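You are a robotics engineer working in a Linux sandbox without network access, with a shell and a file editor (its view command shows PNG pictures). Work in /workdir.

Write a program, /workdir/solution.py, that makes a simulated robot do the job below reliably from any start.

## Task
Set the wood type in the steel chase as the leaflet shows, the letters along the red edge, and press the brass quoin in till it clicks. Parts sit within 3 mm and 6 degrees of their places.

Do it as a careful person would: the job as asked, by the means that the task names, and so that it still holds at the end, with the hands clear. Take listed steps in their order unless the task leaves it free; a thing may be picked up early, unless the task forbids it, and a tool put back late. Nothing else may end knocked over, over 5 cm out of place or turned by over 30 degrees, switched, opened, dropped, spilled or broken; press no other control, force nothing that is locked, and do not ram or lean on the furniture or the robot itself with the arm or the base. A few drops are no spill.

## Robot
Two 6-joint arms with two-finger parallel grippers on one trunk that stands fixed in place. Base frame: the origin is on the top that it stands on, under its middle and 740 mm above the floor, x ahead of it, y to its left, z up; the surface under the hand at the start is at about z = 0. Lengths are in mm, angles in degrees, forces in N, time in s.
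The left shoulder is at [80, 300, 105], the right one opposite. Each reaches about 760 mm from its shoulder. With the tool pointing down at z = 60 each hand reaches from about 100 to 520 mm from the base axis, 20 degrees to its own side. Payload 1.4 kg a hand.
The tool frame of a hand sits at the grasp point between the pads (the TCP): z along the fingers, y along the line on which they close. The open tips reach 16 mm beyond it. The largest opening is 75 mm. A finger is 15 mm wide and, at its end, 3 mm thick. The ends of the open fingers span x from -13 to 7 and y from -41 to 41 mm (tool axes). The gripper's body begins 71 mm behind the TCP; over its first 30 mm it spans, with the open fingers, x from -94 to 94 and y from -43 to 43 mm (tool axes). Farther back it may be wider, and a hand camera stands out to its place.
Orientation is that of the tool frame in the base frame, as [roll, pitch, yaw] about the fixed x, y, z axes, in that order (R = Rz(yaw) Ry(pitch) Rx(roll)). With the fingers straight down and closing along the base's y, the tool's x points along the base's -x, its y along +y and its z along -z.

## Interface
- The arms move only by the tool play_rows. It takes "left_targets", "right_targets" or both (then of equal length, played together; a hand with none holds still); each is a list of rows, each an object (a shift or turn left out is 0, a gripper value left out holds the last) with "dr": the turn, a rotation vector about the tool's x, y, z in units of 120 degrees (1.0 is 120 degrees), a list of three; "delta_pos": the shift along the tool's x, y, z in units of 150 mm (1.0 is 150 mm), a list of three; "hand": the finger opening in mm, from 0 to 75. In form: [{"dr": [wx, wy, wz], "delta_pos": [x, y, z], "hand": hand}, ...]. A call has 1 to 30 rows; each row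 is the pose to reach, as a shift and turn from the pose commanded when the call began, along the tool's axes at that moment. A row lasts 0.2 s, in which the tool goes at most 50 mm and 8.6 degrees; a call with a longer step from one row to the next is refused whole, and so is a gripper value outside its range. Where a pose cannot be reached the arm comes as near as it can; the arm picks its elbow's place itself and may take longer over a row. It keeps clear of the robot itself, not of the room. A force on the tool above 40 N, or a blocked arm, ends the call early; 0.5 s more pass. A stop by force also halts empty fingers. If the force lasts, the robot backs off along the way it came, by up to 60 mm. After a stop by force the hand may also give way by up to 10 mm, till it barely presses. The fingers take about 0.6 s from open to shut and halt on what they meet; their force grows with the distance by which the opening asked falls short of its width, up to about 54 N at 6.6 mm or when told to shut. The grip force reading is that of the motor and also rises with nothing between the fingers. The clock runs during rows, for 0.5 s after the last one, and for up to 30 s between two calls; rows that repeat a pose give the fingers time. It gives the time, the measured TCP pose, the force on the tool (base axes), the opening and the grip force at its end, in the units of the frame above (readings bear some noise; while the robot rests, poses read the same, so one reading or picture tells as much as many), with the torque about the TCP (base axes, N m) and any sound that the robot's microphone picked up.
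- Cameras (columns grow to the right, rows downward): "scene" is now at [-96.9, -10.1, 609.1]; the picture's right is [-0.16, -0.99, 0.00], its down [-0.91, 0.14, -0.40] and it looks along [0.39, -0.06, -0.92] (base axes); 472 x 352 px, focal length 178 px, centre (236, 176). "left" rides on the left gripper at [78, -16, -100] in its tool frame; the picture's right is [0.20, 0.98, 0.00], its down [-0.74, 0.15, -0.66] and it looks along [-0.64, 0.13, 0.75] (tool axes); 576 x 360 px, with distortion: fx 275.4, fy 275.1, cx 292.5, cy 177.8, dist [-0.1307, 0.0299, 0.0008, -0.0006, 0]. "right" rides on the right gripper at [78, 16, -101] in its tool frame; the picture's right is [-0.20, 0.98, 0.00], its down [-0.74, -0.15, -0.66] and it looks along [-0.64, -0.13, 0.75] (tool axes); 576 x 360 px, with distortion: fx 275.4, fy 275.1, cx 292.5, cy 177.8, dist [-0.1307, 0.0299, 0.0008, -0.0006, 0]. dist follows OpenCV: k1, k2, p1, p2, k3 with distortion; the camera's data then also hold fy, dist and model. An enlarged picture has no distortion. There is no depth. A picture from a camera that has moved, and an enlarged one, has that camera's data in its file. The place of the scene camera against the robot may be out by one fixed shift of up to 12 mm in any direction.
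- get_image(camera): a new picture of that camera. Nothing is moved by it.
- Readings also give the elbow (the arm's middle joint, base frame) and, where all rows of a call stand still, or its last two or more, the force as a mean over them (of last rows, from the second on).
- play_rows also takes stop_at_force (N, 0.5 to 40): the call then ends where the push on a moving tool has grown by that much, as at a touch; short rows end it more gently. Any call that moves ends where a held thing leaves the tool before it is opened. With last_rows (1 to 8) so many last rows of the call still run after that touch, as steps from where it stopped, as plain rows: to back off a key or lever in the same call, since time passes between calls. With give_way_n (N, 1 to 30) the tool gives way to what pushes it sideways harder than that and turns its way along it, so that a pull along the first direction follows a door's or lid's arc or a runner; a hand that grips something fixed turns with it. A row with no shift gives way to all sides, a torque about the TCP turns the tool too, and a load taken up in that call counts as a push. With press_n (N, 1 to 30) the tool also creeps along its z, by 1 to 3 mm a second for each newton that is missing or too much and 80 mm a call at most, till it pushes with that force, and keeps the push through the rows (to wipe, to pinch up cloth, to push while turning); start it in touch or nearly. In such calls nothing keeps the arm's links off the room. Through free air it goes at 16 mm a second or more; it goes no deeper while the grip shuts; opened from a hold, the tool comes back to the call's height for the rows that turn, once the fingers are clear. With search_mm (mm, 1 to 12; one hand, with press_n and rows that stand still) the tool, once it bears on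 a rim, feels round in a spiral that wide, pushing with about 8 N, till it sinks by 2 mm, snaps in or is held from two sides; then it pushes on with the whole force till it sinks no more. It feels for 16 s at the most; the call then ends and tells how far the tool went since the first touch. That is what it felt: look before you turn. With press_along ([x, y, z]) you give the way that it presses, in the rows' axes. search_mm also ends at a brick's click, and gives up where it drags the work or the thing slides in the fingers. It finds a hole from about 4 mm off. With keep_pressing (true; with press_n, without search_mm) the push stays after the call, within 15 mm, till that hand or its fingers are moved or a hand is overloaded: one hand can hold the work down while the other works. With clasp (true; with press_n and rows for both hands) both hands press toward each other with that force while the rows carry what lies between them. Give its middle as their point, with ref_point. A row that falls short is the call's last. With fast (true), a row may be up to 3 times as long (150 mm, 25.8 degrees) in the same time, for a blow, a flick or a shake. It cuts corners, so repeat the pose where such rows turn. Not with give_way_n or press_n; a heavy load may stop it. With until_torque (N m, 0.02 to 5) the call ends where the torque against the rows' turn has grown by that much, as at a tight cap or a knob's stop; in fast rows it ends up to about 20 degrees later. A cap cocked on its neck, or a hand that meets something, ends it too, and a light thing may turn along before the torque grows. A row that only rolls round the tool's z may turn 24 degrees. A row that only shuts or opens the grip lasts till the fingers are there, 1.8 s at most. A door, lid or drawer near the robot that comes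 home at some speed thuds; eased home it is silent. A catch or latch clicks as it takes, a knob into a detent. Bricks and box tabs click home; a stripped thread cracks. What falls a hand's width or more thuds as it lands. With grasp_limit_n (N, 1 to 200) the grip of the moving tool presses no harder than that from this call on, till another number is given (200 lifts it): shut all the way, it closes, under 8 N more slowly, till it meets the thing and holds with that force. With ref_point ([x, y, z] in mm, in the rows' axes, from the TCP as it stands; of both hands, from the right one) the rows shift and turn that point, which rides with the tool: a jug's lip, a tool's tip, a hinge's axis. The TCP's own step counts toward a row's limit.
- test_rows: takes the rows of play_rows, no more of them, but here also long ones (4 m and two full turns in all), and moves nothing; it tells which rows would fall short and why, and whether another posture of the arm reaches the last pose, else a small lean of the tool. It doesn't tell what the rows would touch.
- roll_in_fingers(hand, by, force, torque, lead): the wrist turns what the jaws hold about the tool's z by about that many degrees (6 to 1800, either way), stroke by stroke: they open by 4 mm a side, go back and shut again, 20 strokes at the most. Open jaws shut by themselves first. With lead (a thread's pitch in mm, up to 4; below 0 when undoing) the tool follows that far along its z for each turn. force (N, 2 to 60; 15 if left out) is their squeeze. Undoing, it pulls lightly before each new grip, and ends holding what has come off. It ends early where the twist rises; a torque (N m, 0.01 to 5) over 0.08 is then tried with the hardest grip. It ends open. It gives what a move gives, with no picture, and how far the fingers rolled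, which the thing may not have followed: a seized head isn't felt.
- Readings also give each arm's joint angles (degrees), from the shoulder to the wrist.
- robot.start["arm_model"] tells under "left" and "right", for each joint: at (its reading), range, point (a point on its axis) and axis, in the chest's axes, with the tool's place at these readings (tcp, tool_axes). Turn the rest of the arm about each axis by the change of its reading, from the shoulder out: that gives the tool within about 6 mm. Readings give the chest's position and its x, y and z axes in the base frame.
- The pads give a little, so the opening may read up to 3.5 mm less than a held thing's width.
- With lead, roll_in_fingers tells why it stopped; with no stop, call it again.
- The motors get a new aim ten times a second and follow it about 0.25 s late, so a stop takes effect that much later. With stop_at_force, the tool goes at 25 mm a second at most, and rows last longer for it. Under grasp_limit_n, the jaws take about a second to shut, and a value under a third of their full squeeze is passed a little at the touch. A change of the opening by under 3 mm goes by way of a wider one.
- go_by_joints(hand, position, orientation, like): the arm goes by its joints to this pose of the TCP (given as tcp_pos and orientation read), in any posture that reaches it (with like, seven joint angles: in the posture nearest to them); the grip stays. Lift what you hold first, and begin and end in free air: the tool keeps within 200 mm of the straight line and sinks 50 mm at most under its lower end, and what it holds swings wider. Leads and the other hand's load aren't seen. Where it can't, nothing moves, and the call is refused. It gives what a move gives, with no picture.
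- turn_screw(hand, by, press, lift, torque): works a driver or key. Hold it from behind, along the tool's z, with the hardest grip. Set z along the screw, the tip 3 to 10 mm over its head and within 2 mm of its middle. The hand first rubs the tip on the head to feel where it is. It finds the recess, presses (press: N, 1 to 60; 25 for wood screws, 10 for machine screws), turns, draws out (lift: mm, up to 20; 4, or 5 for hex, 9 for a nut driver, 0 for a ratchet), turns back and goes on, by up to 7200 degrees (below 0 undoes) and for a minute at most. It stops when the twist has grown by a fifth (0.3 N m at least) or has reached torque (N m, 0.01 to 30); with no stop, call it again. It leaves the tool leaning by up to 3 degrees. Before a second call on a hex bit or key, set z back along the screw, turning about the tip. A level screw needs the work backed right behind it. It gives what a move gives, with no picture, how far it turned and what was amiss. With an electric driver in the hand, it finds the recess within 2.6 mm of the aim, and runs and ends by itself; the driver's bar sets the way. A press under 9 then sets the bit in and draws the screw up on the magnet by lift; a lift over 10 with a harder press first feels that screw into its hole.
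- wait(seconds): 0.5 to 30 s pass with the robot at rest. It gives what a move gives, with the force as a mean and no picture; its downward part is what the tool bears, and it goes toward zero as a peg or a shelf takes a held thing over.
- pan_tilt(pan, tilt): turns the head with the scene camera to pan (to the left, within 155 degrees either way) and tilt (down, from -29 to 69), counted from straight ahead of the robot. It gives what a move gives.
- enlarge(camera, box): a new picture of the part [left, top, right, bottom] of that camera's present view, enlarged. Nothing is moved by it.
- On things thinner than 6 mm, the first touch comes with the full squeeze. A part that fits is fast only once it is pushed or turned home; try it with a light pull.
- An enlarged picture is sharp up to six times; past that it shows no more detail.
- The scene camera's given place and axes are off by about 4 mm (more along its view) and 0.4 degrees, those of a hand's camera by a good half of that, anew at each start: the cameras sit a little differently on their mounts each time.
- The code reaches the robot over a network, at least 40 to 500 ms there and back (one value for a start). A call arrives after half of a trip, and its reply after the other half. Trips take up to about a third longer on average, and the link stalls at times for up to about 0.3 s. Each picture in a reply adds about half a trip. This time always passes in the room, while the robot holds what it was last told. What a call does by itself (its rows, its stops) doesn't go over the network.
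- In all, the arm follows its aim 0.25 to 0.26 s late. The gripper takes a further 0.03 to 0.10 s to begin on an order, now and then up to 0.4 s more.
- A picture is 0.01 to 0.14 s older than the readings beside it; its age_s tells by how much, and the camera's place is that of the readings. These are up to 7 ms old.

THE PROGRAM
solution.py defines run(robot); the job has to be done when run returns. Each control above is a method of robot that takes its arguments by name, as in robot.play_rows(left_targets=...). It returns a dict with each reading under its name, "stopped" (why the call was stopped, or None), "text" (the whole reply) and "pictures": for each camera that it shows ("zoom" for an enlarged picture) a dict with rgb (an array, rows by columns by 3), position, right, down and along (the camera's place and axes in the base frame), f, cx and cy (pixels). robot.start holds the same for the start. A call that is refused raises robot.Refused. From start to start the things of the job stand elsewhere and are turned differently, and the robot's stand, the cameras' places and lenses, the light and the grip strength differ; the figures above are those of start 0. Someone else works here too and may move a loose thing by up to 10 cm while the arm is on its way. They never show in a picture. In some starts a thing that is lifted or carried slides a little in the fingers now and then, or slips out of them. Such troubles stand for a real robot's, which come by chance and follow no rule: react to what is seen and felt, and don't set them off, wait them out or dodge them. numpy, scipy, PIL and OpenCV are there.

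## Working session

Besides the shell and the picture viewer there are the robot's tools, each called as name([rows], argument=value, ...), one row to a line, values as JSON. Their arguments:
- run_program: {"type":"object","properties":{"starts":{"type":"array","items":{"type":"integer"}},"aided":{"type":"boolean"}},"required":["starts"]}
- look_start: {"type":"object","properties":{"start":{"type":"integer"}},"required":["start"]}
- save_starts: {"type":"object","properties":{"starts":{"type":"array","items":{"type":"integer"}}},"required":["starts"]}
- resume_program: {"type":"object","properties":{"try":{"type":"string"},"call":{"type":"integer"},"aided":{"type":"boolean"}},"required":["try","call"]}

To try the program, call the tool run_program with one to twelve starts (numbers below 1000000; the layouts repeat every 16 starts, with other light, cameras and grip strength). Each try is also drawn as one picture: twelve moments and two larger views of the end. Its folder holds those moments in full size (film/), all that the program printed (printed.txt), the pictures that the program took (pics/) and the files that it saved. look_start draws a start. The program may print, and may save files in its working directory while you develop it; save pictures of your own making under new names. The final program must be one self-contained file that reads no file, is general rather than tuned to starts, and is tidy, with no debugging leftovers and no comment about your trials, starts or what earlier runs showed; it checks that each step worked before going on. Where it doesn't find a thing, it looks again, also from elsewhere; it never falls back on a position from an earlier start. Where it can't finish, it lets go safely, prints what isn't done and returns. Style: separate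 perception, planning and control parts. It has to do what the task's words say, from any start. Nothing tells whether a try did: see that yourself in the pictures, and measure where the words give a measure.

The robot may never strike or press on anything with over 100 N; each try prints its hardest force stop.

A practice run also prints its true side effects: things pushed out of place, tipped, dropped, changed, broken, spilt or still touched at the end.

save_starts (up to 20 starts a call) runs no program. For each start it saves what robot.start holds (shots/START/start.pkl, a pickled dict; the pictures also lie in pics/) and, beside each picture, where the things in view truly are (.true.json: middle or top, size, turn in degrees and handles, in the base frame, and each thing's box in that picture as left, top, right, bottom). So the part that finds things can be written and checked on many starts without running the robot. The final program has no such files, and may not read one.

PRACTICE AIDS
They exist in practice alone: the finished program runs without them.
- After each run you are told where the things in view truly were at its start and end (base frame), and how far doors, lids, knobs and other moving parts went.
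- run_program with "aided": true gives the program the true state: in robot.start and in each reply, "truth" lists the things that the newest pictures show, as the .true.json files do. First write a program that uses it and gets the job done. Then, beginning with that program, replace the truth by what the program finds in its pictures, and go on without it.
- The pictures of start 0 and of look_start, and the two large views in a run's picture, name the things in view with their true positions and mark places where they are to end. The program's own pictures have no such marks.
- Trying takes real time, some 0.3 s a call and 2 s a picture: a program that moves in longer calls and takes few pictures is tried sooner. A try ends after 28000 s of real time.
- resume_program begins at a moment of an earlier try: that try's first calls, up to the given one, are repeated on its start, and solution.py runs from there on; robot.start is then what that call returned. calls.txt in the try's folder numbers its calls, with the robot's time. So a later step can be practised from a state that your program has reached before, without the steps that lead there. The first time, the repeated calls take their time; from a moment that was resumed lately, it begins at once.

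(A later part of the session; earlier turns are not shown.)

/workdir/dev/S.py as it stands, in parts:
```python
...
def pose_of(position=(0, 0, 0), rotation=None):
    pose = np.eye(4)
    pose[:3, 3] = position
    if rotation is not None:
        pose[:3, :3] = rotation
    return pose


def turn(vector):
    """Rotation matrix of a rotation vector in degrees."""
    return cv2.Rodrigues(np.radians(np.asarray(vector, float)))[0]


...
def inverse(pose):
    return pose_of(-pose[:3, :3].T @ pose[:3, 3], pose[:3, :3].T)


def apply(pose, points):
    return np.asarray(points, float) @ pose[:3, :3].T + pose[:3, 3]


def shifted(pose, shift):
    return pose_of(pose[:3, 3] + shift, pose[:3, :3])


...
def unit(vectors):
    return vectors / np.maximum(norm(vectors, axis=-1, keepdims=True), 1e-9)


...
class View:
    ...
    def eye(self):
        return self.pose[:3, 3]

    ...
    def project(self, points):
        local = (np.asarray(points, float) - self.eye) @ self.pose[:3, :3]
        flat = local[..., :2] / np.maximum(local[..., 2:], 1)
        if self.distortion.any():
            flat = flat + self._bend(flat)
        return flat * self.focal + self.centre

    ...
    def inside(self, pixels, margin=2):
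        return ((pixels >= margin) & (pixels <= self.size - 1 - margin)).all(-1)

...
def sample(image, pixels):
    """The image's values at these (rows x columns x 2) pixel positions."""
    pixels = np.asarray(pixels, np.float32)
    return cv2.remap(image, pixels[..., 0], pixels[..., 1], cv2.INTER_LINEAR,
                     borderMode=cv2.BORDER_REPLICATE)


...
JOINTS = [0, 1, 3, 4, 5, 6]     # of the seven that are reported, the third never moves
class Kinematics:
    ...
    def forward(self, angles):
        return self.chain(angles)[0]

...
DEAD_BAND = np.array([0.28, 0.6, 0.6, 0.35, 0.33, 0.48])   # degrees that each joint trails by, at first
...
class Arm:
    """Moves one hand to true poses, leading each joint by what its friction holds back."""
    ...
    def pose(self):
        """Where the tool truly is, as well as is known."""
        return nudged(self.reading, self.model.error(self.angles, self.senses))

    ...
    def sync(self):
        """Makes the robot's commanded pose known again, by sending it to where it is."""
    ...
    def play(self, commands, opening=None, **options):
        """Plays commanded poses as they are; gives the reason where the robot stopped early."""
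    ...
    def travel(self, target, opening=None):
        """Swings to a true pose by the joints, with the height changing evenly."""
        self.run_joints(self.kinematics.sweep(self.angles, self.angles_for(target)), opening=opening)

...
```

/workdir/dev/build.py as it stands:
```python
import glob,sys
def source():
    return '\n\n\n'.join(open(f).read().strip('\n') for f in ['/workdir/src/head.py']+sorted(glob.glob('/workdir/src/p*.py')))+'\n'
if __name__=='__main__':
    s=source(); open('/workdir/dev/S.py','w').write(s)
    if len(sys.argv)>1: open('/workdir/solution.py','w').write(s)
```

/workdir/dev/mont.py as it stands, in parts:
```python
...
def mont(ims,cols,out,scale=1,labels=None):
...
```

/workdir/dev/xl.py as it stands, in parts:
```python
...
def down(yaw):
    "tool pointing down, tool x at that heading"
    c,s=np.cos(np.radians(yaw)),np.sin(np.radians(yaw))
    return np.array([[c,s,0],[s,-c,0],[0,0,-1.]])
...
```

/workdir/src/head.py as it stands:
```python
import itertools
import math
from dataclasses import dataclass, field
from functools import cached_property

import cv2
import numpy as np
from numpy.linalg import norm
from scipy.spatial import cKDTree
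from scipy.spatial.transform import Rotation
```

View /workdir/pics/a.png

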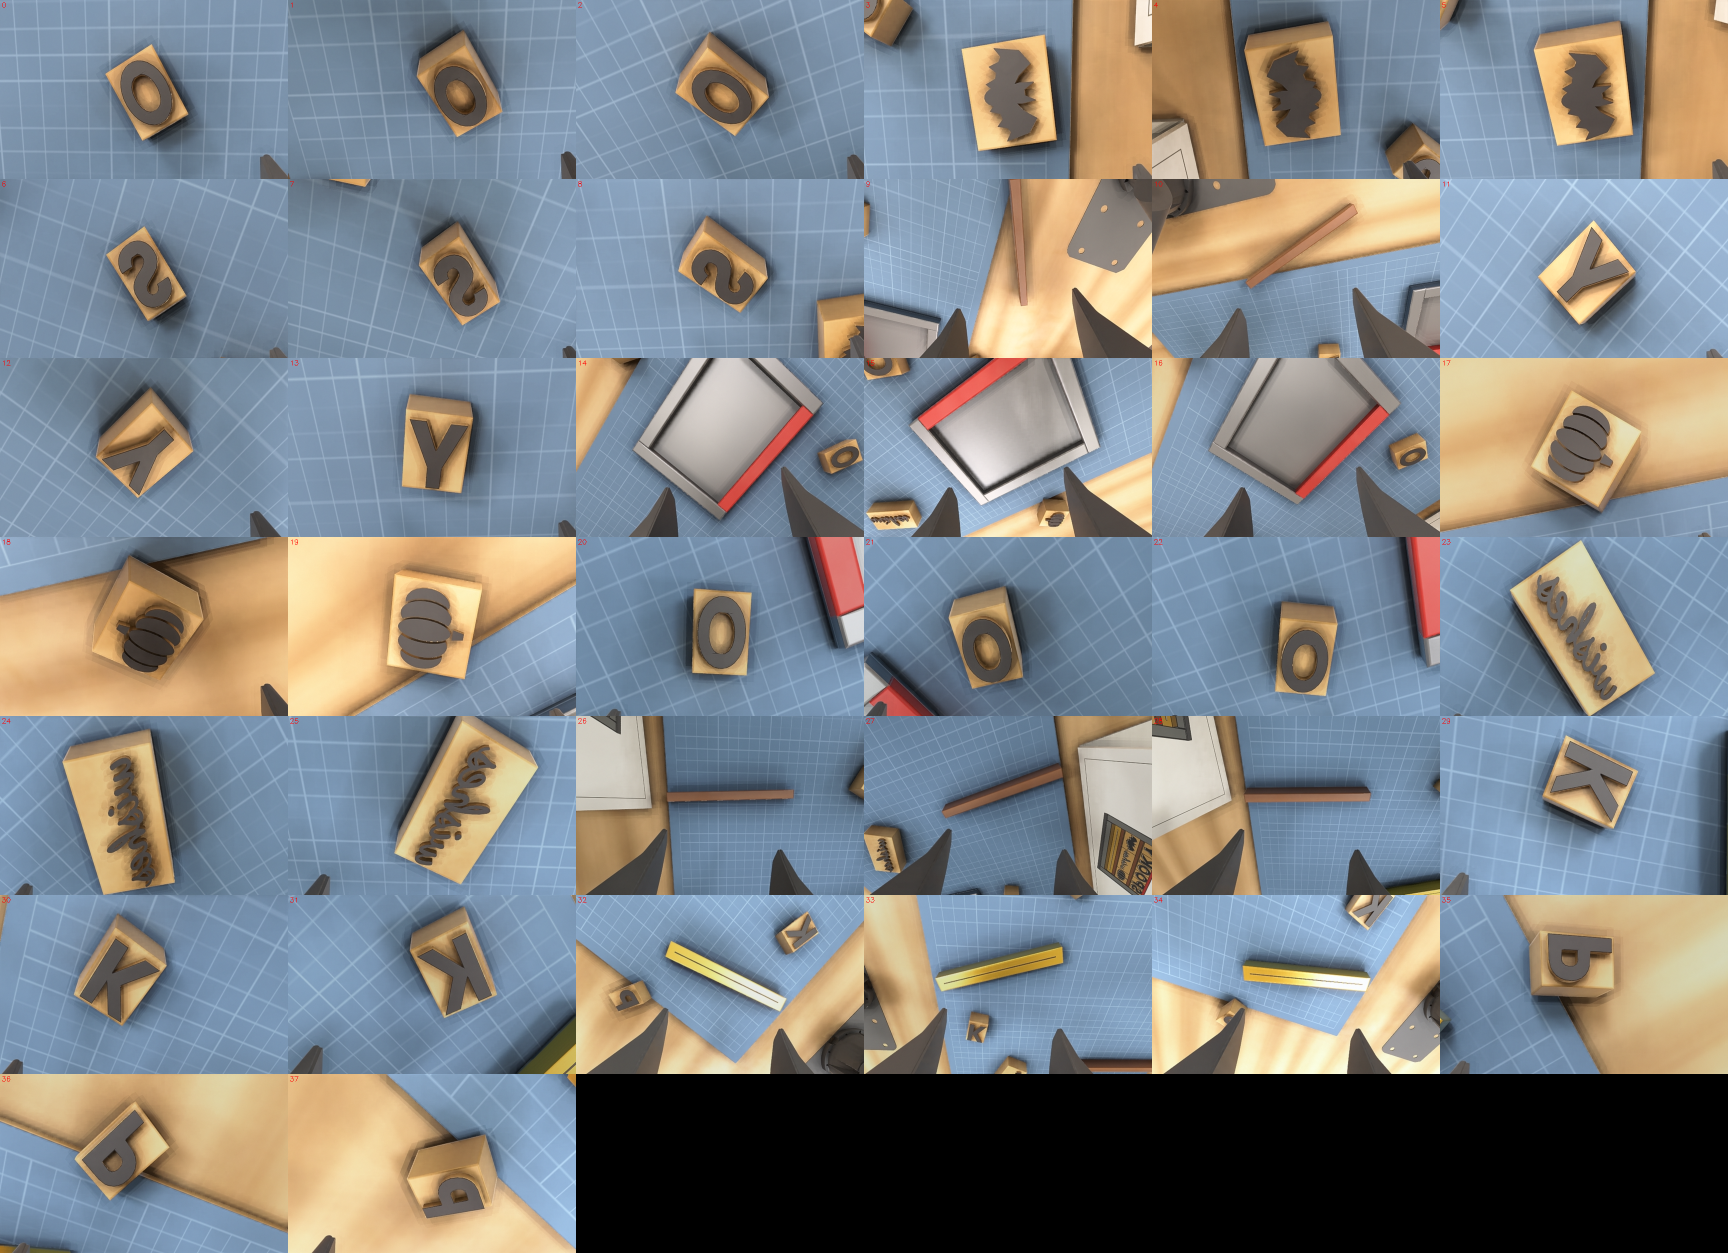

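```bash
cd /workdir; cat > dev/t9.py <<'E'
import sys,pickle; sys.path.insert(0,'/workdir/dev')
from S import *; from mont import mont
L=pickle.load(open('/workdir/runs/008_start3/log.pkl','rb'))
ims=[]
for i in (1,13,24,30):
    t,v,z,f=L[i]; c=z.rgb[50:310,170:430]; T=np.log(c.astype(np.float32)+25)
    w=np.clip((T[...,0]-T[...,2]+.5)*200,0,255).astype(np.uint8)
    ims+=[c[...,::-1],w]
mont(ims,4,'/workdir/pics/a.png',1.6)
print(L[1][1].pose.round(2),L[1][2].pose.round(2),L[1][2].centre)
E
python3 dev/t9.py
```

```text
[[-1.0000e+00  2.0000e-02  2.0000e-02  3.7439e+02]
 [ 3.0000e-02  7.6000e-01  6.5000e-01 -3.7246e+02]
 [-1.0000e-02  6.5000e-01 -7.6000e-01  1.7629e+02]
 [ 0.0000e+00  0.0000e+00  0.0000e+00  1.0000e+00]] [[-1.0000e+00  2.0000e-02  2.0000e-02  3.7438e+02]
 [ 3.0000e-02  7.6000e-01  6.5000e-01 -3.7246e+02]
 [-1.0000e-02  6.5000e-01 -7.6000e-01  1.7629e+02]
 [ 0.0000e+00  0.0000e+00  0.0000e+00  1.0000e+00]] [318.1 472.4]
```

View /workdir/pics/a.png

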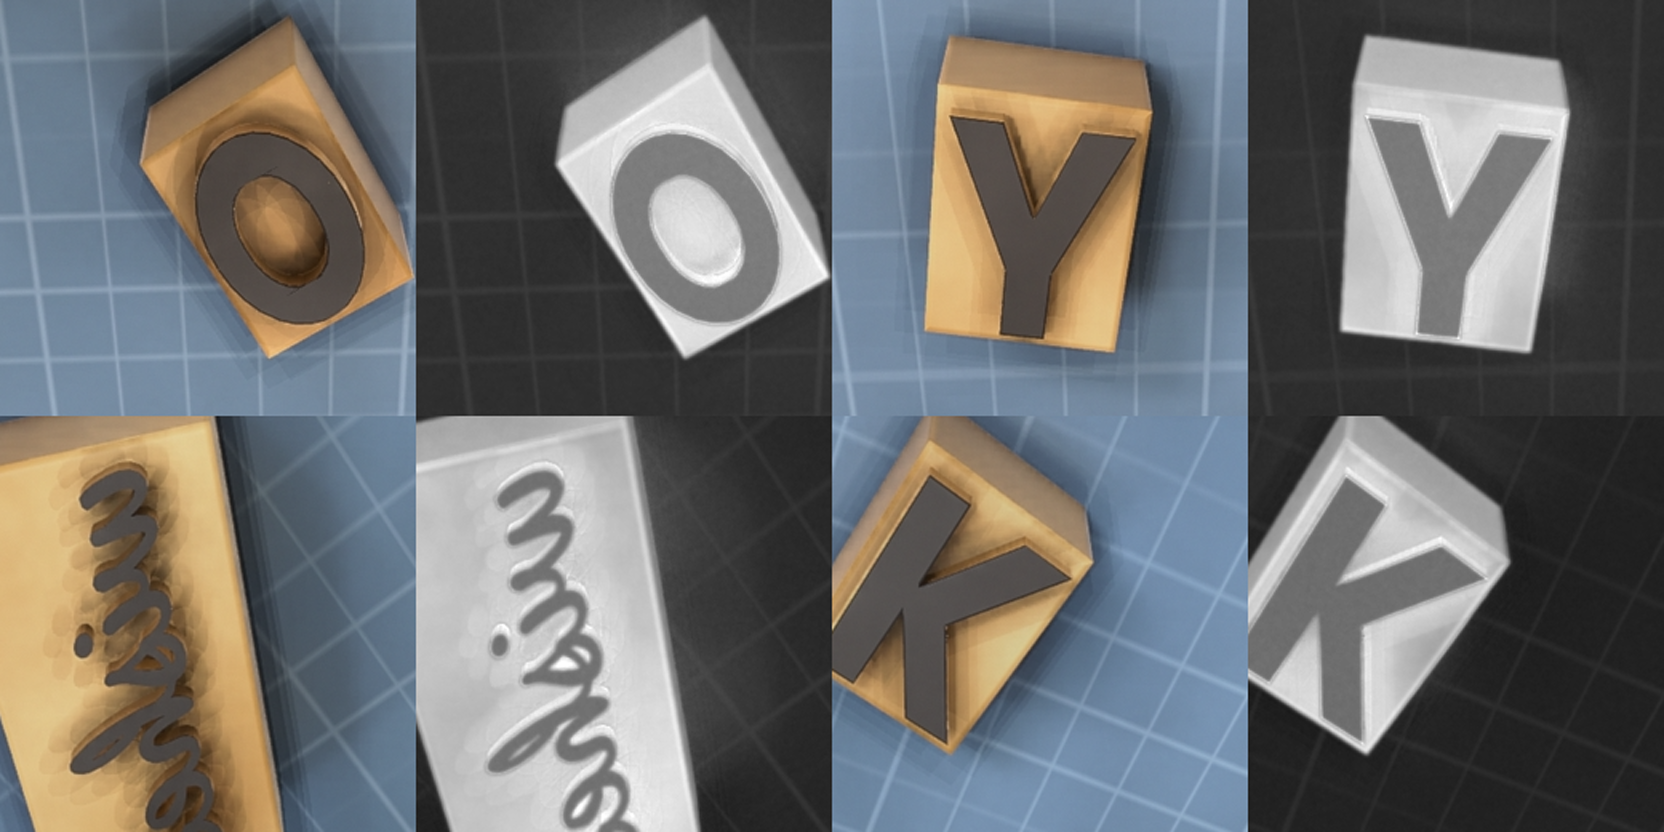

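```bash
cd /workdir; cat > dev/meas.py <<'E'
import sys,pickle; sys.path.insert(0,'/workdir/dev')
from S import *; from mont import mont
from scipy.optimize import least_squares
L=pickle.load(open('/workdir/runs/008_start3/log.pkl','rb'))
def feat(v):
    T=np.log(cv2.GaussianBlur(v.rgb.astype(np.float32),(0,0),.7)+15)
    return np.dstack([T[...,0]-T[...,2],T.mean(2)*.5,(T[...,0]+T[...,2])/2-T[...,1]])
def boxedges(lo,hi,n=12):
    P=[];D=[];N=[]
    for a in range(3):
        b,c=(a+1)%3,(a+2)%3
        for sb in(0,1):
            for sc in(0,1):
                for u in np.linspace(.12,.88,n):
                    p=np.zeros(3);p[a]=lo[a]+u*(hi[a]-lo[a]);p[b]=(lo,hi)[sb][b];p[c]=(lo,hi)[sc][c]
                    P.append(p);D.append(np.eye(3)[a]);N.append([np.eye(3)[b]*(2*sb-1),np.eye(3)[c]*(2*sc-1)])
    return np.array(P),np.array(D),np.array(N)
def find(F,v,W,D,sig):
    p=v.project(W); t=unit(v.project(W+D*.1)-p); n=t[:,::-1]*[1,-1]
    o=np.arange(-3*sig,3*sig+.1,.5); pr=sample(F,p[:,None]+o[None,:,None]*n[:,None])
    g=norm(pr[:,2:]-pr[:,:-2],axis=2); o=o[1:-1]
    pk=(g[:,1:-1]>=g[:,2:])&(g[:,1:-1]>=g[:,:-2])
    k=(pk*g[:,1:-1]*np.exp(-o[1:-1]**2/2/sig**2)).argmax(1)+1; i=np.arange(len(k))
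    a,b,c=g[i,k-1],g[i,k],g[i,k+1]; off=o[k]+.25*(a-c)/np.minimum(a-2*b+c,-1e-6)
    return p+n*off[:,None],n,np.minimum(b/.06,1)*v.inside(p,4)
def pose(x,t): return pose_of(x[:3],turn([x[3],x[4],0])@turn([0,0,x[5]]))
if __name__=='__main__':
  out={}; ims=[]
  for idx in ([0,1,2],[20,21,22],[3,4,5],[6,7,8],[11,12,13],[17,18,19],[23,24,25],[29,30,31],[35,36,37],[26,27,28],[32,33,34]):
    t=L[idx[0]][0]; V=[L[i][2] for i in idx]; F=[feat(v) for v in V]; tilt=t['tilt']
    c=np.array(t['centre']); s=np.array(t['size']); blk='block' in t['name']
    R=turn([0,0,t['yaw']]); tv=[0,0]
    if 'pumpkin' in t['name']: tv=[0,-9]
    if 'letter p' in t['name']: tv=[-16,0]
    R=turn([*tv,0])@R; o=c-R[:,2]*s[2]/2
    if not tilt: o[2]=6
    x0=np.r_[o,tv,t['yaw'],s[0],s[1],s[2]-2*blk]; x=np.r_[x0,np.zeros(6)]
    # grid cell of each view from the wood blob
    for k,v in enumerate(V):
        best=[]
        for dx,dy in itertools.product(range(-30,31,10),repeat=2):
            P,D,N=boxedges([-x[6]/2,-x[7]/2,0],[x[6]/2,x[7]/2,x[8]]); T=pose(x,t); W=apply(T,P)+[dx,dy,0]
            vis=((N@T[:3,:3].T*(v.eye-W)[:,None]).sum(2)>0).any(1)
            q,n,w=find(F[k],v,W[vis],D[vis]@T[:3,:3].T,4); best.append(((w*np.exp(-norm(q-v.project(W[vis]),axis=1)**2/32)).mean(),dx,dy))
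        _,dx,dy=max(best); v.pose=shifted(v.pose,[-dx,-dy,0])
    for sig in (5,4,3,2,1.5,1.5):
        obs=[]
        for k,v in enumerate(V):
            P,D,N=boxedges([-x[6]/2,-x[7]/2,0],[x[6]/2,x[7]/2,x[8]]); T=pose(x,t); W=apply(T,P)
            vis=((N@T[:3,:3].T*unit(v.eye-W)[:,None]).sum(2)>0.08).any(1)
            obs.append((vis,)+find(F[k],v,W[vis],D[vis]@T[:3,:3].T,sig))
        def res(x):
            P,D,N=boxedges([-x[6]/2,-x[7]/2,0],[x[6]/2,x[7]/2,x[8]]); W=apply(pose(x,t),P)
            r=[((v.project(W[vis]+np.r_[x[9+2*k:11+2*k],0])-q)*n).sum(1)*w for k,(v,(vis,q,n,w)) in enumerate(zip(V,obs))]
            return np.r_[np.concatenate(r),(x[2:5]-x0[2:5])*(.1 if tilt else 1e3),x[9:]*3]
        x=least_squares(res,x,loss='cauchy',f_scale=sig/3).x
    print(t['name'],(x[:9]-np.r_[x0[:6],0,0,0]).round(2),x[9:].round(2),'mad',np.median(abs(res(x))).round(2))
    for k,v in enumerate(V): v.pose=shifted(v.pose,-np.r_[x[9+2*k:11+2*k],0])
    out[idx[0]]=(t,pose(x,t),V)
    if blk:
      for v,f in zip(V,F):
        gx,gy=np.meshgrid(np.arange(-280,281)/10,np.arange(160,-161,-1)/10); W=apply(pose(x,t),np.dstack([gx,gy,gx*0+23]))
        ims.append(np.clip((sample(f,v.project(W))[...,0]+.5)*170,0,255).astype(np.uint8))
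  pickle.dump(out,open('/workdir/dev/meas.pkl','wb'))
  mont([np.dstack(ims[i:i+3]) for i in range(0,len(ims),3)],3,'/workdir/pics/a.png',.9)
E
python3 dev/meas.py
```

```text
letter o block [ 0.19  0.17  0.   -0.   -0.    0.07 20.27 28.45 19.19] [ 0.08 -0.01  0.01  0.3  -0.12 -0.37] mad 0.25
letter o block [ 2.400e-01  8.000e-02  0.000e+00  0.000e+00 -0.000e+00 -2.000e-02
  2.042e+01  2.845e+01  1.888e+01] [-0.03  0.01 -0.47 -0.36  0.18  0.49] mad 0.21
bat block [ 0.21  0.14  0.   -0.    0.    0.39 36.64 30.57 18.9 ] [-0.03  0.02  0.04  0.44 -0.01 -0.24] mad 0.28
letter s block [ 0.13  0.2   0.   -0.    0.   -0.48 17.29 28.37 19.2 ] [-0.03 -0.01 -0.04  0.1   0.07 -0.4 ] mad 0.22
letter y block [ 0.04  0.16  0.   -0.    0.    0.3  23.38 28.4  19.06] [-0.01 -0.01 -0.08  0.27  0.2  -0.35] mad 0.21
pumpkin block [ 0.15 -0.15  0.64 -0.28 -0.36  0.76 31.06 30.05 19.4 ] [-0.02  0.07  0.02 -0.04 -0.   -0.02] mad 0.22
word block [ 0.06  0.12  0.   -0.   -0.    0.23 53.59 30.43 19.1 ] [ 0.    0.02 -0.19 -0.33  0.13  0.6 ] mad 0.19
letter k block [ 0.4   0.32  0.    0.    0.    0.09 21.83 28.44 18.86] [-0.31 -0.04 -0.   -0.74  0.09  0.11] mad 0.23
letter p block [-0.14  0.67  0.78  0.59  0.2  -1.48 18.81 28.03 19.85] [ 0.04 -0.09 -0.07  0.09  0.02 -0.  ] mad 0.27
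spacing strip [-2.7000e-01  2.5000e-01  0.0000e+00  0.0000e+00  0.0000e+00 -2.0000e-02
  1.2133e+02  8.6900e+00  1.4950e+01] [-0.07 -0.   -0.   -1.05  0.4   0.95] mad 0.23
spring quoin [  0.25   0.15  -0.     0.    -0.    -0.19 120.7   15.11  19.49] [-0.09  0.06 -0.02 -0.04  0.16 -1.42] mad 0.26
```

View /workdir/pics/a.png

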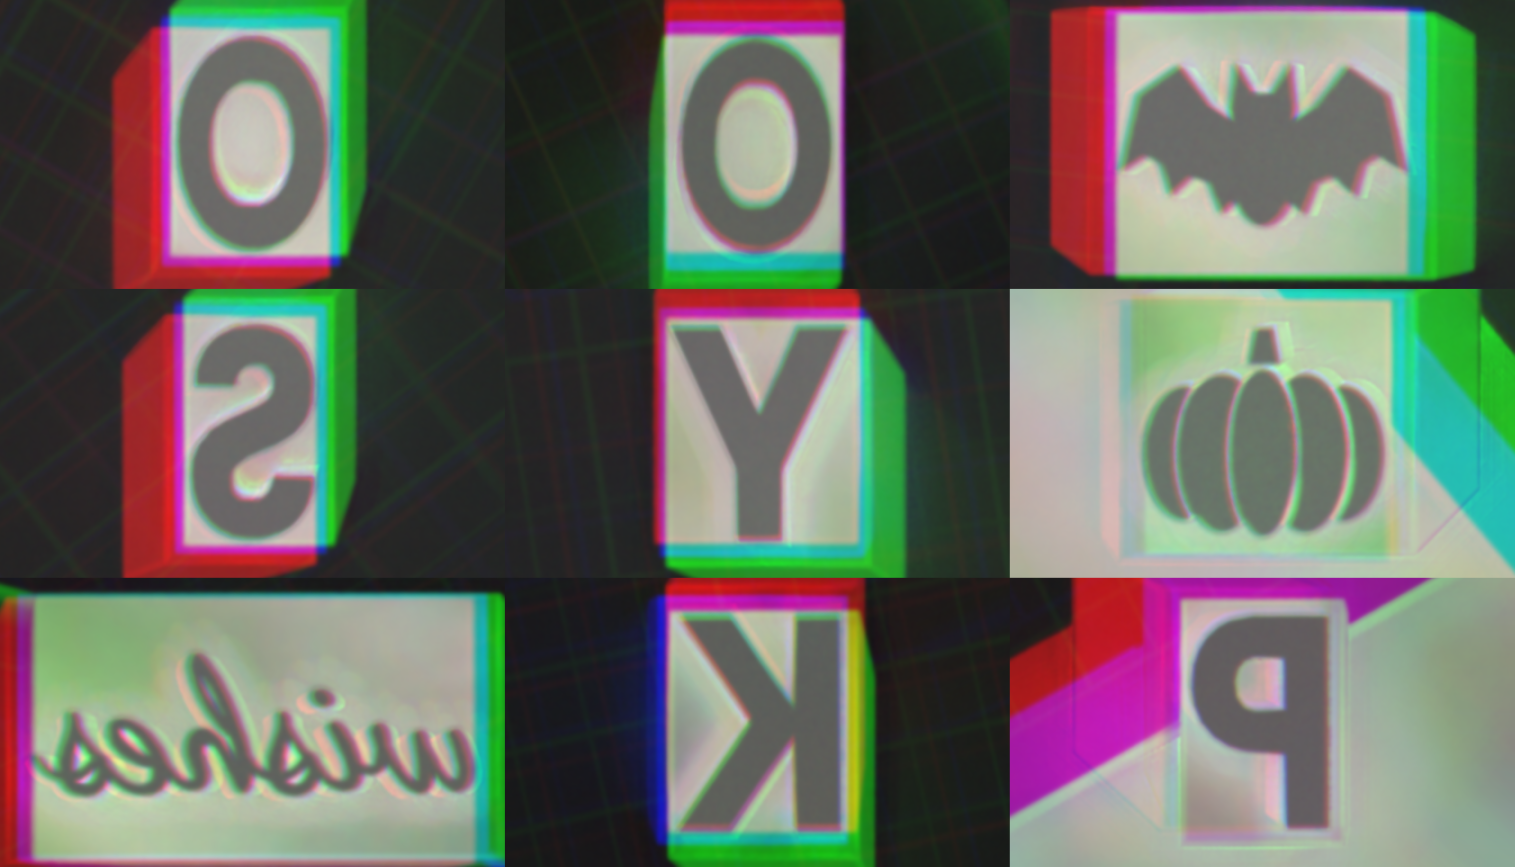

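```bash
cd /workdir; sed -i 's/x\[9:\]\*3\]/x[9:]*300]/; s/return np.dstack(\[T\[...,0\]-T\[...,2\],T.mean(2)\*.5,(T\[...,0\]+T\[...,2\])\/2-T\[...,1\]\])/T=np.exp(T)\/130\n    return np.dstack([T[...,0]-T[...,2],T.mean(2)*.5,(T[...,0]+T[...,2])\/2-T[...,1]])/' dev/meas.py; sed -i 's/^from scipy.optimize/np.set_printoptions(suppress=True,linewidth=160)\nfrom scipy.optimize/' dev/meas.py; python3 dev/meas.py
cat > dev/glyph.py <<'E'
import sys,pickle; sys.path.insert(0,'/workdir/dev')
from S import *; from mont import mont
np.set_printoptions(suppress=True,linewidth=160)
O=pickle.load(open('/workdir/dev/meas.pkl','rb')); ims=[]; G={}
for k,(t,T,V) in O.items():
    if 'block' not in t['name']: continue
    gx,gy=np.meshgrid(np.arange(-280,281)/10,np.arange(160,-161,-1)/10); sc=[]
    def rect(h):
        W=apply(T,np.dstack([gx,gy,gx*0+h])); r=[]
        for v in V:
            c=sample(v.rgb.astype(np.float32),v.project(W))+15; r.append(np.log(c[...,0]/c[...,2]))
        return np.array(r)
    w,d,_=t['size']; m=(abs(gx)<w/2-.6)&(abs(gy)<d/2-.6)
    for h in np.arange(21,25,.2): sc.append((np.clip(rect(h),0.2,.45).std(0)[m].mean(),h))
    h=min(sc)[1]; r=rect(h); ink=np.percentile(r[:,m],12,axis=1)[:,None,None]; 
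    r=np.where(r<ink-.2,.6,r-ink); r=np.clip(r,0,.45).mean(0); b=((cv2.GaussianBlur(r,(0,0),1)<.2)&m).astype(np.uint8)
    cs=[c for c in cv2.findContours(b,cv2.RETR_LIST,cv2.CHAIN_APPROX_NONE)[0] if cv2.contourArea(c)>50]
    P=[cv2.approxPolyDP(c,1.7,True)[:,0]*[1,-1]+[-280,160] for c in cs]; A=np.vstack(P)
    print(t['name'],'h',round(h,1),'box',A.min(0),A.max(0),'mid',(A.min(0)+A.max(0))/2,[len(p) for p in P])
    G[t['name']]=P; im=cv2.cvtColor((r*500).astype(np.uint8),8); cv2.polylines(im,[((p-[-280,160])*[1,-1]).astype(np.int32) for p in P],True,(0,0,255)); ims.append(im)
pickle.dump(G,open('/workdir/dev/glyph.pkl','wb')); mont(ims,3,'/workdir/pics/a.png',.8)
E
python3 dev/glyph.py
```

```text
letter o block [ 0.23  0.14  0.   -0.    0.    0.03 20.07 28.1  19.96] [ 0.  0. -0.  0. -0. -0.] mad 0.27
letter o block [ 0.24  0.07  0.    0.   -0.    0.07 20.11 28.08 20.12] [ 0.  0. -0.  0.  0. -0.] mad 0.2
bat block [ 0.2   0.23  0.    0.   -0.    0.41 36.13 30.16 19.78] [-0. -0.  0.  0. -0.  0.] mad 0.23
letter s block [ 0.19  0.1   0.    0.    0.   -0.42 17.12 28.11 19.82] [-0.  0. -0. -0.  0. -0.] mad 0.28
letter y block [ 0.19  0.16  0.   -0.    0.    0.1  23.06 28.11 19.93] [-0.  0. -0.  0.  0. -0.] mad 0.23
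pumpkin block [ 0.17 -0.14  0.58 -0.21 -0.58  0.69 30.97 30.02 19.42] [ 0.  0. -0. -0.  0. -0.] mad 0.29
word block [ 0.23  0.17  0.    0.    0.    0.22 52.97 30.04 20.29] [ 0. -0.  0.  0. -0.  0.] mad 0.24
letter k block [ 0.22  0.08  0.   -0.   -0.    0.23 21.57 28.01 20.15] [-0.  0.  0. -0. -0. -0.] mad 0.29
letter p block [-0.08  0.76  0.87  0.58 -0.13 -1.47 18.78 28.12 19.2 ] [ 0. -0. -0.  0. -0.  0.] mad 0.25
spacing strip [  0.23   0.25   0.    -0.     0.     0.02 119.68   7.94  18.06] [-0.  0.  0. -0.  0.  0.] mad 0.25
spring quoin [  0.2    0.2    0.    -0.     0.    -0.15 119.68  13.94  20.49] [-0.  0.  0. -0. -0. -0.] mad 0.29
letter o block h 22.8 box [ -81 -117] [ 81 117] mid [0. 0.] [16, 23]
letter o block h 23.2 box [ -83 -117] [ 83 118] mid [0.  0.5] [17, 23]
bat block h 22.8 box [-156  -89] [156  86] mid [ 0.  -1.5] [43]
letter s block h 22.6 box [ -67 -118] [ 67 118] mid [0. 0.] [48]
letter y block h 22.8 box [ -95 -117] [ 96 118] mid [0.5 0.5] [14]
pumpkin block h 22.4 box [-133 -114] [133 115] mid [0.  0.5] [15, 14, 16, 17, 18, 7]
word block h 23.4 box [-258 -143] [250 143] mid [-4.  0.] [2, 5, 6, 8, 7, 8, 8, 4, 145, 31]
letter k block h 23.0 box [ -86 -117] [ 90 117] mid [2. 0.] [17]
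letter p block h 22.6 box [ -77 -117] [ 73 117] mid [-2.  0.] [12, 19]
```

View /workdir/pics/a.png

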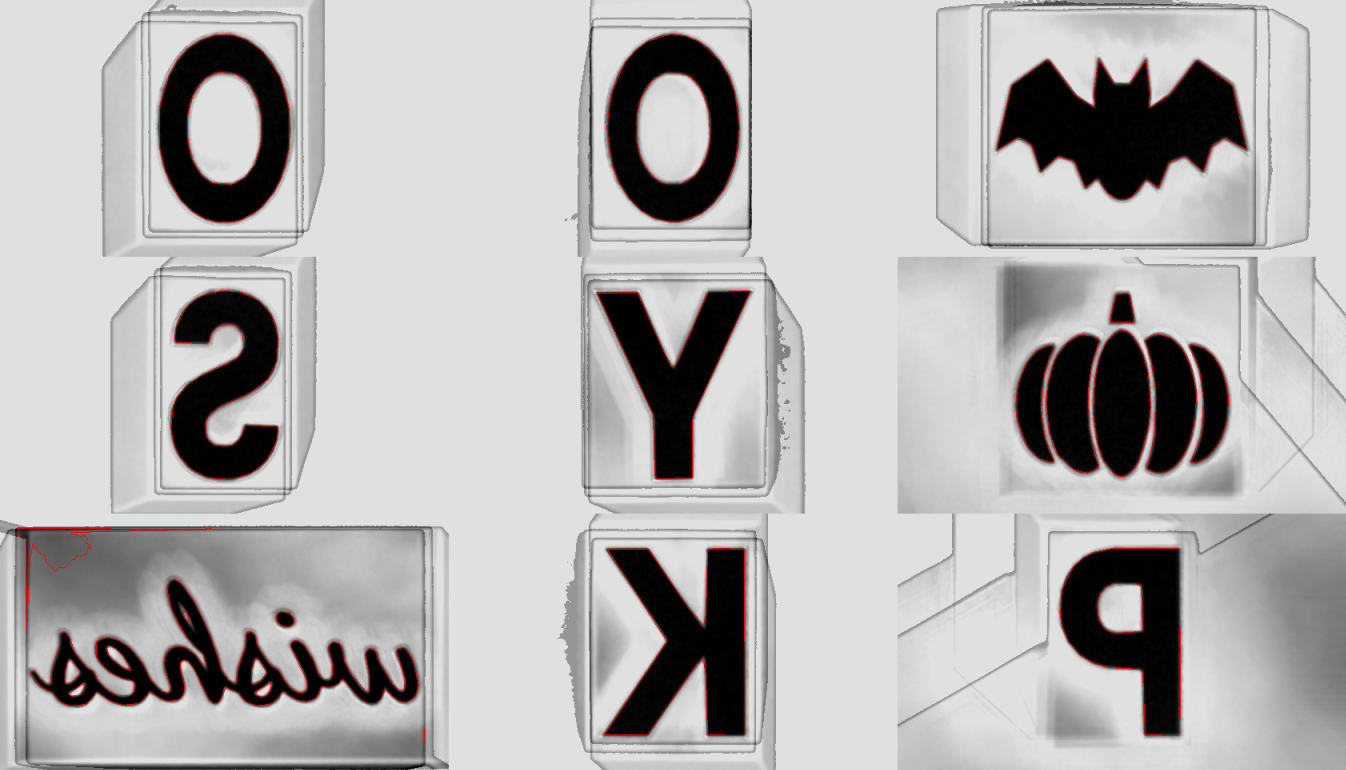

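```bash
cd /workdir; cat > dev/t10.py <<'E'
import sys; sys.path.insert(0,'/workdir/dev')
from meas import *
ims=[]
for i in (14,15,16):
    t,v,z,f=L[i]; T=pose_of([265.2,-4.8,6],turn([0,0,-90]))
    gx,gy=np.meshgrid(np.arange(-360,361)/4,np.arange(300,-301,-1)/4); W=apply(T,np.dstack([gx,gy,gx*0+12]))
    im=sample(z.rgb,z.project(W))[...,::-1].copy(); print(apply(inverse(T),z.eye))
    for w,d in ((147,115),(123,91)): cv2.rectangle(im,(360-w*2,300-d*2),(360+w*2,300+d*2),(0,255,0))
    ims.append(im)
mont(ims,3,'/workdir/pics/a.png',.9)
E
python3 dev/t10.py
```

```text
[ -0.86507968  25.72954394 223.1035274 ]
[ 40.63019791  69.20530357 209.44654556]
[-58.75841273 -43.64247782 209.48671927]
```

View /workdir/pics/a.png

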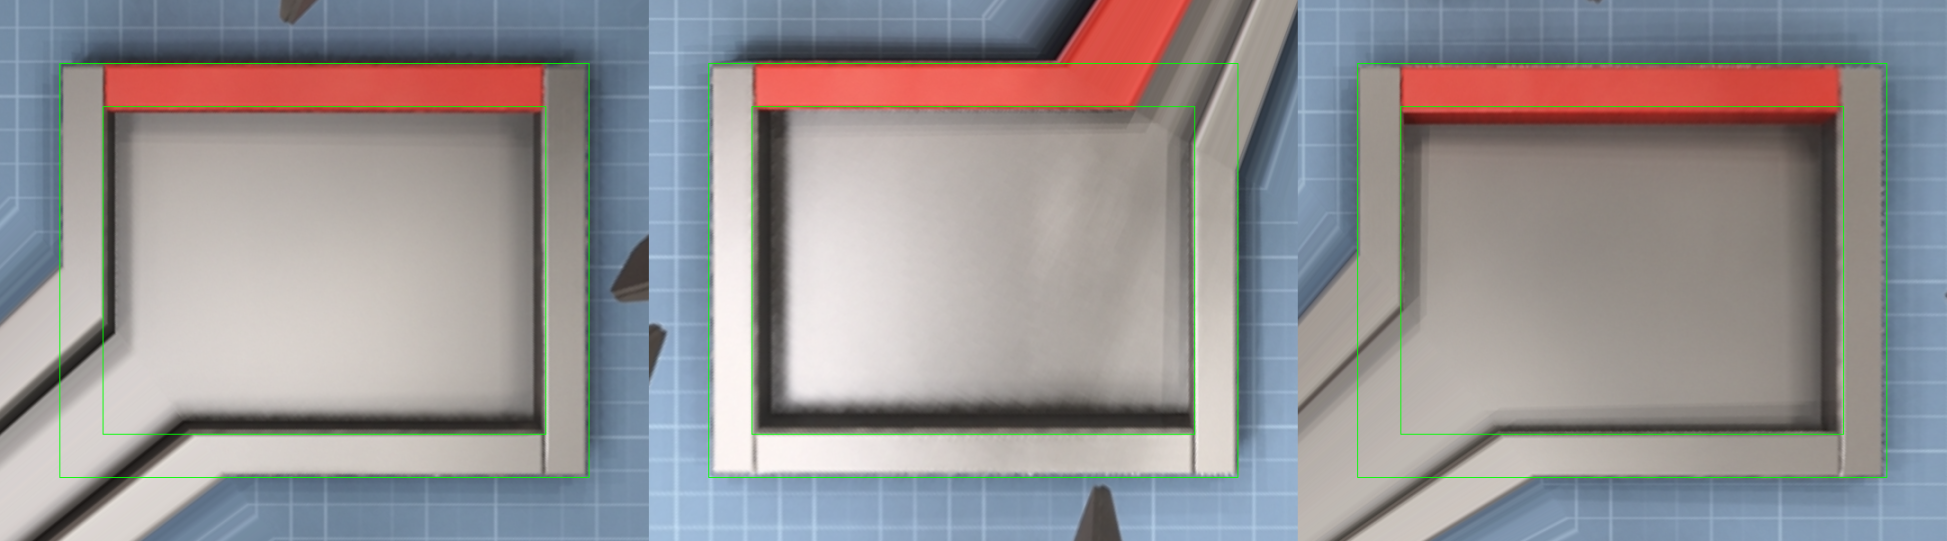

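```bash
cd /workdir; cat > dev/t10.py <<'E'
import sys; sys.path.insert(0,'/workdir/dev')
from meas import *
ims=[]
for i in (14,15,16):
    t,v,z,f=L[i]; T=pose_of([265.2,-4.8,6],turn([0,0,-90]))
    for cx,cy in ((-64,48),(64,48),(64,-48),(-64,-48)):
        gx,gy=np.meshgrid(cx+np.arange(-150,151)/12,cy+np.arange(150,-151,-1)/12); W=apply(T,np.dstack([gx,gy,gx*0+12]))
        im=sample(z.rgb,z.project(W))[...,::-1].copy()
        for w,d in ((147,115),(123,91)):
            for sx in (-1,1):
                for sy in (-1,1):
                    x=int(150+(sx*w/2-cx)*12);y=int(150-(sy*d/2-cy)*12)
                    if 0<=x<301: im[::6,x]=(0,255,0)
                    if 0<=y<301: im[y,::6]=(0,255,0)
        ims.append(im)
mont(ims,4,'/workdir/pics/a.png',1)
E
python3 dev/t10.py
```

```text
(no output)
```

View /workdir/pics/a.png

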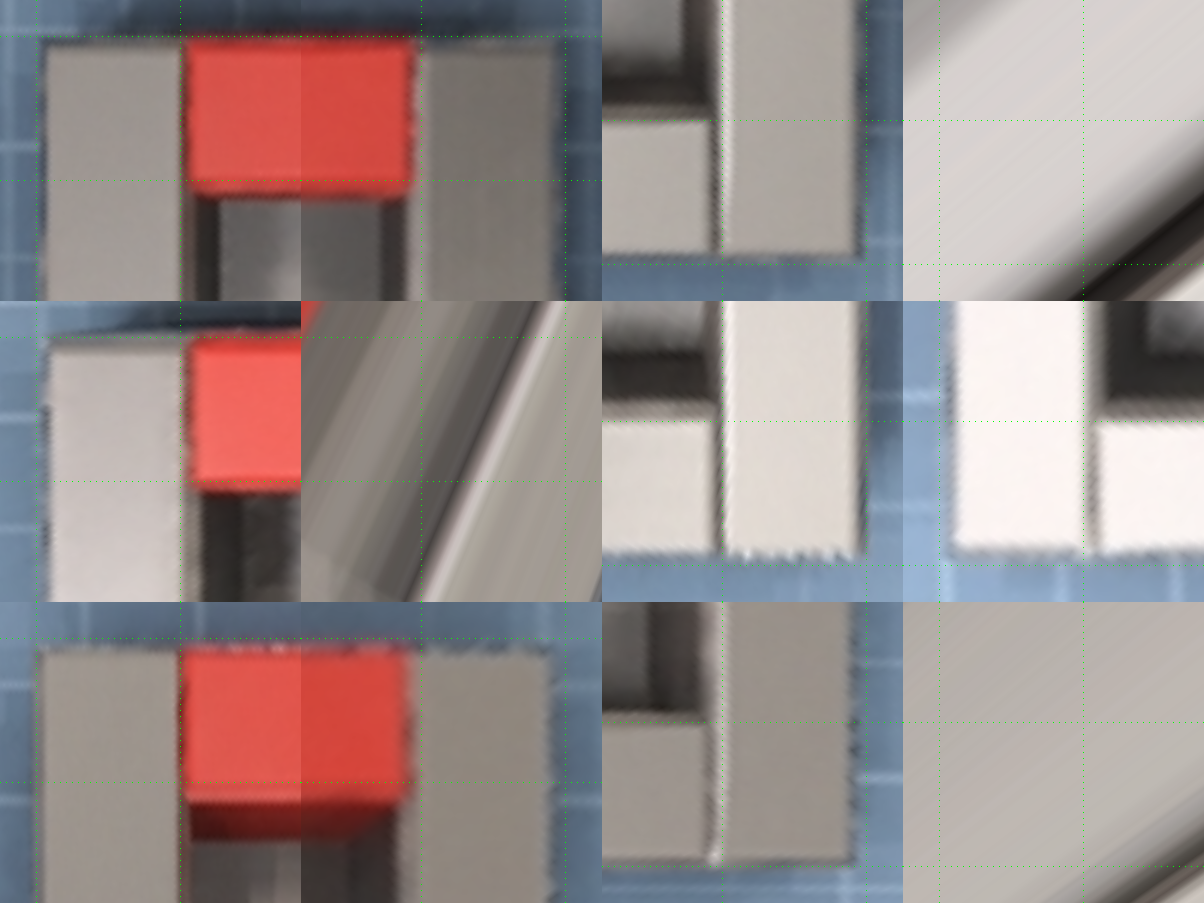

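```bash
cd /workdir
cat > solution.py <<'E'
import sys,os,time,pickle
sys.path.insert(0,'/workdir/dev')
from xl import down
import S
from S import *
def run(robot):
    rng=np.random.default_rng(0); log=[]
    a=Arm(robot,'right'); a.sync(); K=a.kinematics
    P=pose_of([295,-140,80],down(-90)); a.travel(P); q0=a.angles
    def go(path,tag):
        b=a.angles; a.play([K.forward(q) for q in path]); log.append((tag,b,np.array(path),a.angles,np.array(a.reply['right_joint angles'])[JOINTS],a.force))
    for i in range(150):
        q=a.angles; s=np.where(rng.random(6)<.5+(q0-q)/2,1,-1); e=s*rng.uniform(0,2.2,6)*DEAD_BAND; n=(1,3,6)[i%3]
        if i<110: go([q+e]*n+[q+np.sign(e)*np.maximum(abs(e)-DEAD_BAND,0)],('ease',n))
        else: go([q+e]*n,('stay',n)); go([q+e],('more',n)); go([a.angles],('rest',n))
    pickle.dump(log,open('log.pkl','wb'))
E
python3 dev/build.py
```

```text
(no output)
```

run_program(starts=[0,3], aided=true)

```text
start 0: the program ran to its end; ended at 328 s after 232 calls; force stops 0; side effects: none; picture: runs/009_start0/film.png
truly, at the start (base frame, mm): letter y block middle [425.0, -210.0, 18.0], turned 26.0 degrees; letter k block middle [179.0, 131.0, 18.0], turned 104.0 degrees; letter o block middle [151.0, -305.0, 12.0], turned 167.0 degrees; letter o block middle [112.0, -38.0, 12.0], turned -54.0 degrees; letter p block middle [158.0, -235.0, 16.0], turned 141.0 degrees; letter s block middle [429.0, -263.0, 18.0], turned -133.0 degrees; bat block middle [281.0, -292.0, 18.0], turned -113.0 degrees; word block middle [309.0, 249.0, 18.0], turned 72.0 degrees; pumpkin block middle [221.0, -211.0, 18.0], turned -4.0 degrees; spacing strip middle [420.0, 65.0, 15.0], turned 176.0 degrees; spacing strip middle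 [340.0, -438.0, 15.0], turned 130.0 degrees; spring quoin middle [168.0, 65.0, 16.0], turned 33.0 degrees; type project board middle [315.0, -105.0, 3.0], turned -90.0 degrees; steel chase middle [265.0, -105.0, 12.0], turned -90.0 degrees; type leaflet middle [590.0, -105.0, 133.0], turned -90.0 degrees
truly, at the end (base frame, mm): letter y block middle [425.0, -210.0, 18.0], turned 26.0 degrees; letter k block middle [179.0, 131.0, 18.0], turned 104.0 degrees; letter o block middle [151.0, -305.0, 12.0], turned 167.0 degrees; letter o block middle [112.0, -38.0, 12.0], turned -54.0 degrees; letter p block middle [158.0, -235.0, 16.0], turned 141.0 degrees; bat block middle [281.0, -292.0, 18.0], turned -113.0 degrees; word block middle [309.0, 249.0, 18.0], turned 72.0 degrees; pumpkin block middle [221.0, -211.0, 18.0], turned -4.0 degrees; spacing strip middle [420.0, 65.0, 15.0], turned 176.0 degrees; spacing strip middle [340.0, -438.0, 15.0], turned 130.0 degrees; spring quoin middle [168.0, 65.0, 16.0], turned 33.0 degrees; steel chase middle [265.0, -105.0, 12.0], turned -90.0 degrees; type project board middle [315.0, -105.0, 3.0], turned -90.0 degrees; type leaflet middle [590.0, -105.0, 133.0], turned -90.0 degrees

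start 3: the program ran to its end; ended at 316 s after 232 calls; force stops 0; side effects: none; picture: runs/009_start3/film.png
truly, at the start (base frame, mm): letter y block middle [292.0, -177.0, 18.0], turned -9.0 degrees; letter k block middle [211.0, 257.0, 18.0], turned 167.0 degrees; letter o block middle [382.0, -312.0, 18.0], turned -150.0 degrees; letter o block middle [367.0, 46.0, 18.0], turned 156.0 degrees; letter p block middle [296.0, 404.0, 15.0], turned 152.0 degrees; letter s block middle [386.0, -193.0, 18.0], turned -127.0 degrees; bat block middle [442.0, -229.0, 18.0], turned -83.0 degrees; word block middle [252.0, 172.0, 18.0], turned 63.0 degrees; pumpkin block middle [147.0, -1.0, 15.0], turned -41.0 degrees; spacing strip middle [403.0, 197.0, 15.0], turned 2.0 degrees; spacing strip middle [142.0, -193.0, 12.0], turned -67.0 degrees; spring quoin middle [234.0, 330.0, 16.0], turned 16.0 degrees; type project board middle [315.0, -5.0, 3.0], turned -90.0 degrees; steel chase middle [265.0, -5.0, 12.0], turned -90.0 degrees; type leaflet middle [582.0, 1.0, 133.0], turned -89.0 degrees
truly, at the end (base frame, mm): letter y block middle [292.0, -177.0, 18.0], turned -9.0 degrees; letter k block middle [211.0, 257.0, 18.0], turned 167.0 degrees; letter o block middle [382.0, -312.0, 18.0], turned -150.0 degrees; letter o block middle [367.0, 46.0, 18.0], turned 156.0 degrees; letter p block middle [296.0, 404.0, 15.0], turned 152.0 degrees; letter s block middle [386.0, -193.0, 18.0], turned -127.0 degrees; bat block middle [442.0, -229.0, 18.0], turned -83.0 degrees; word block middle [252.0, 172.0, 18.0], turned 63.0 degrees; pumpkin block middle [147.0, -1.0, 15.0], turned -41.0 degrees; spacing strip middle [403.0, 197.0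, 15.0], turned 2.0 degrees; spacing strip middle [142.0, -193.0, 12.0], turned -67.0 degrees; spring quoin middle [234.0, 330.0, 16.0], turned 16.0 degrees; steel chase middle [265.0, -5.0, 12.0], turned -90.0 degrees; type project board middle [315.0, -5.0, 3.0], turned -90.0 degrees; type leaflet middle [582.0, 1.0, 133.0], turned -89.0 degrees
```

```bash
cd /workdir; cat > dev/plot.py <<'E'
import cv2,numpy as np
def panel(series,xr,yr,title='',size=(400,300),step=None):
    im=np.full((size[1],size[0],3),255,np.uint8); C=[(255,0,0),(0,160,0),(0,0,255),(0,0,0),(200,0,200),(0,180,200)]
    f=lambda x,y:(int((x-xr[0])/(xr[1]-xr[0])*size[0]),int(size[1]-(y-yr[0])/(yr[1]-yr[0])*size[1]))
    if step:
        for x in np.arange(np.ceil(xr[0]/step[0])*step[0],xr[1],step[0]): cv2.line(im,f(x,yr[0]),f(x,yr[1]),(120,)*3 if abs(x)<1e-6 else (225,)*3)
        for y in np.arange(np.ceil(yr[0]/step[1])*step[1],yr[1],step[1]): cv2.line(im,f(xr[0],y),f(xr[1],y),(120,)*3 if abs(y)<1e-6 else (225,)*3)
    for k,(X,Y) in enumerate(series):
        for x,y in zip(X,Y): cv2.circle(im,f(x,y),2,C[k%6],-1)
    cv2.putText(im,title,(4,14),0,.45,(0,0,0)); cv2.rectangle(im,(0,0),(size[0]-1,size[1]-1),(0,0,0)); return im
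E
cat > dev/t11.py <<'E'
import sys,pickle; sys.path.insert(0,'/workdir/dev')
from S import *; from mont import mont; from plot import panel
ims=[]
for s in (0,3):
    L=pickle.load(open(f'/workdir/runs/009_start{s}/log.pkl','rb'))
    for j in range(6):
        ser=[]
        for tag in (('ease',1),('ease',3),('ease',6)):
            l=[x for x in L if x[0]==tag]; ser.append(([x[2][0][j]-x[1][j] for x in l],[x[3][j]-x[1][j] for x in l]))
        l=[x for x in L if x[0][0]=='stay']; ser.append(([x[2][0][j]-x[1][j] for x in l],[x[3][j]-x[1][j] for x in l]))
        d=DEAD_BAND[j]; ims.append(panel(ser,(-2.3*d,2.3*d),(-1.6*d,1.6*d),f's{s} J{j+1}',step=(.2,.2)))
    for tag in ('more','rest'): print(s,tag,np.sqrt(np.mean([(x[3]-x[1])**2 for x in L if x[0][0]==tag],0)).round(3))
    print('ik-joint',np.std([x[3]-x[4] for x in L],0).round(3),np.mean([x[3]-x[4] for x in L],0).round(2))
mont(ims,3,'/workdir/pics/a.png',1)
E
python3 dev/t11.py
```

```text
0 more [0.026 0.033 0.059 0.029 0.032 0.031]
0 rest [0.075 0.065 0.062 0.077 0.062 0.047]
ik-joint [0.037 0.047 0.055 0.047 0.037 0.05 ] [-0.    0.    0.01 -0.   -0.   -0.  ]
3 more [0.035 0.04  0.042 0.041 0.04  0.03 ]
3 rest [0.085 0.05  0.057 0.073 0.06  0.053]
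ik-joint [0.036 0.045 0.052 0.052 0.038 0.046] [-0.    0.01  0.03 -0.03  0.   -0.  ]
```

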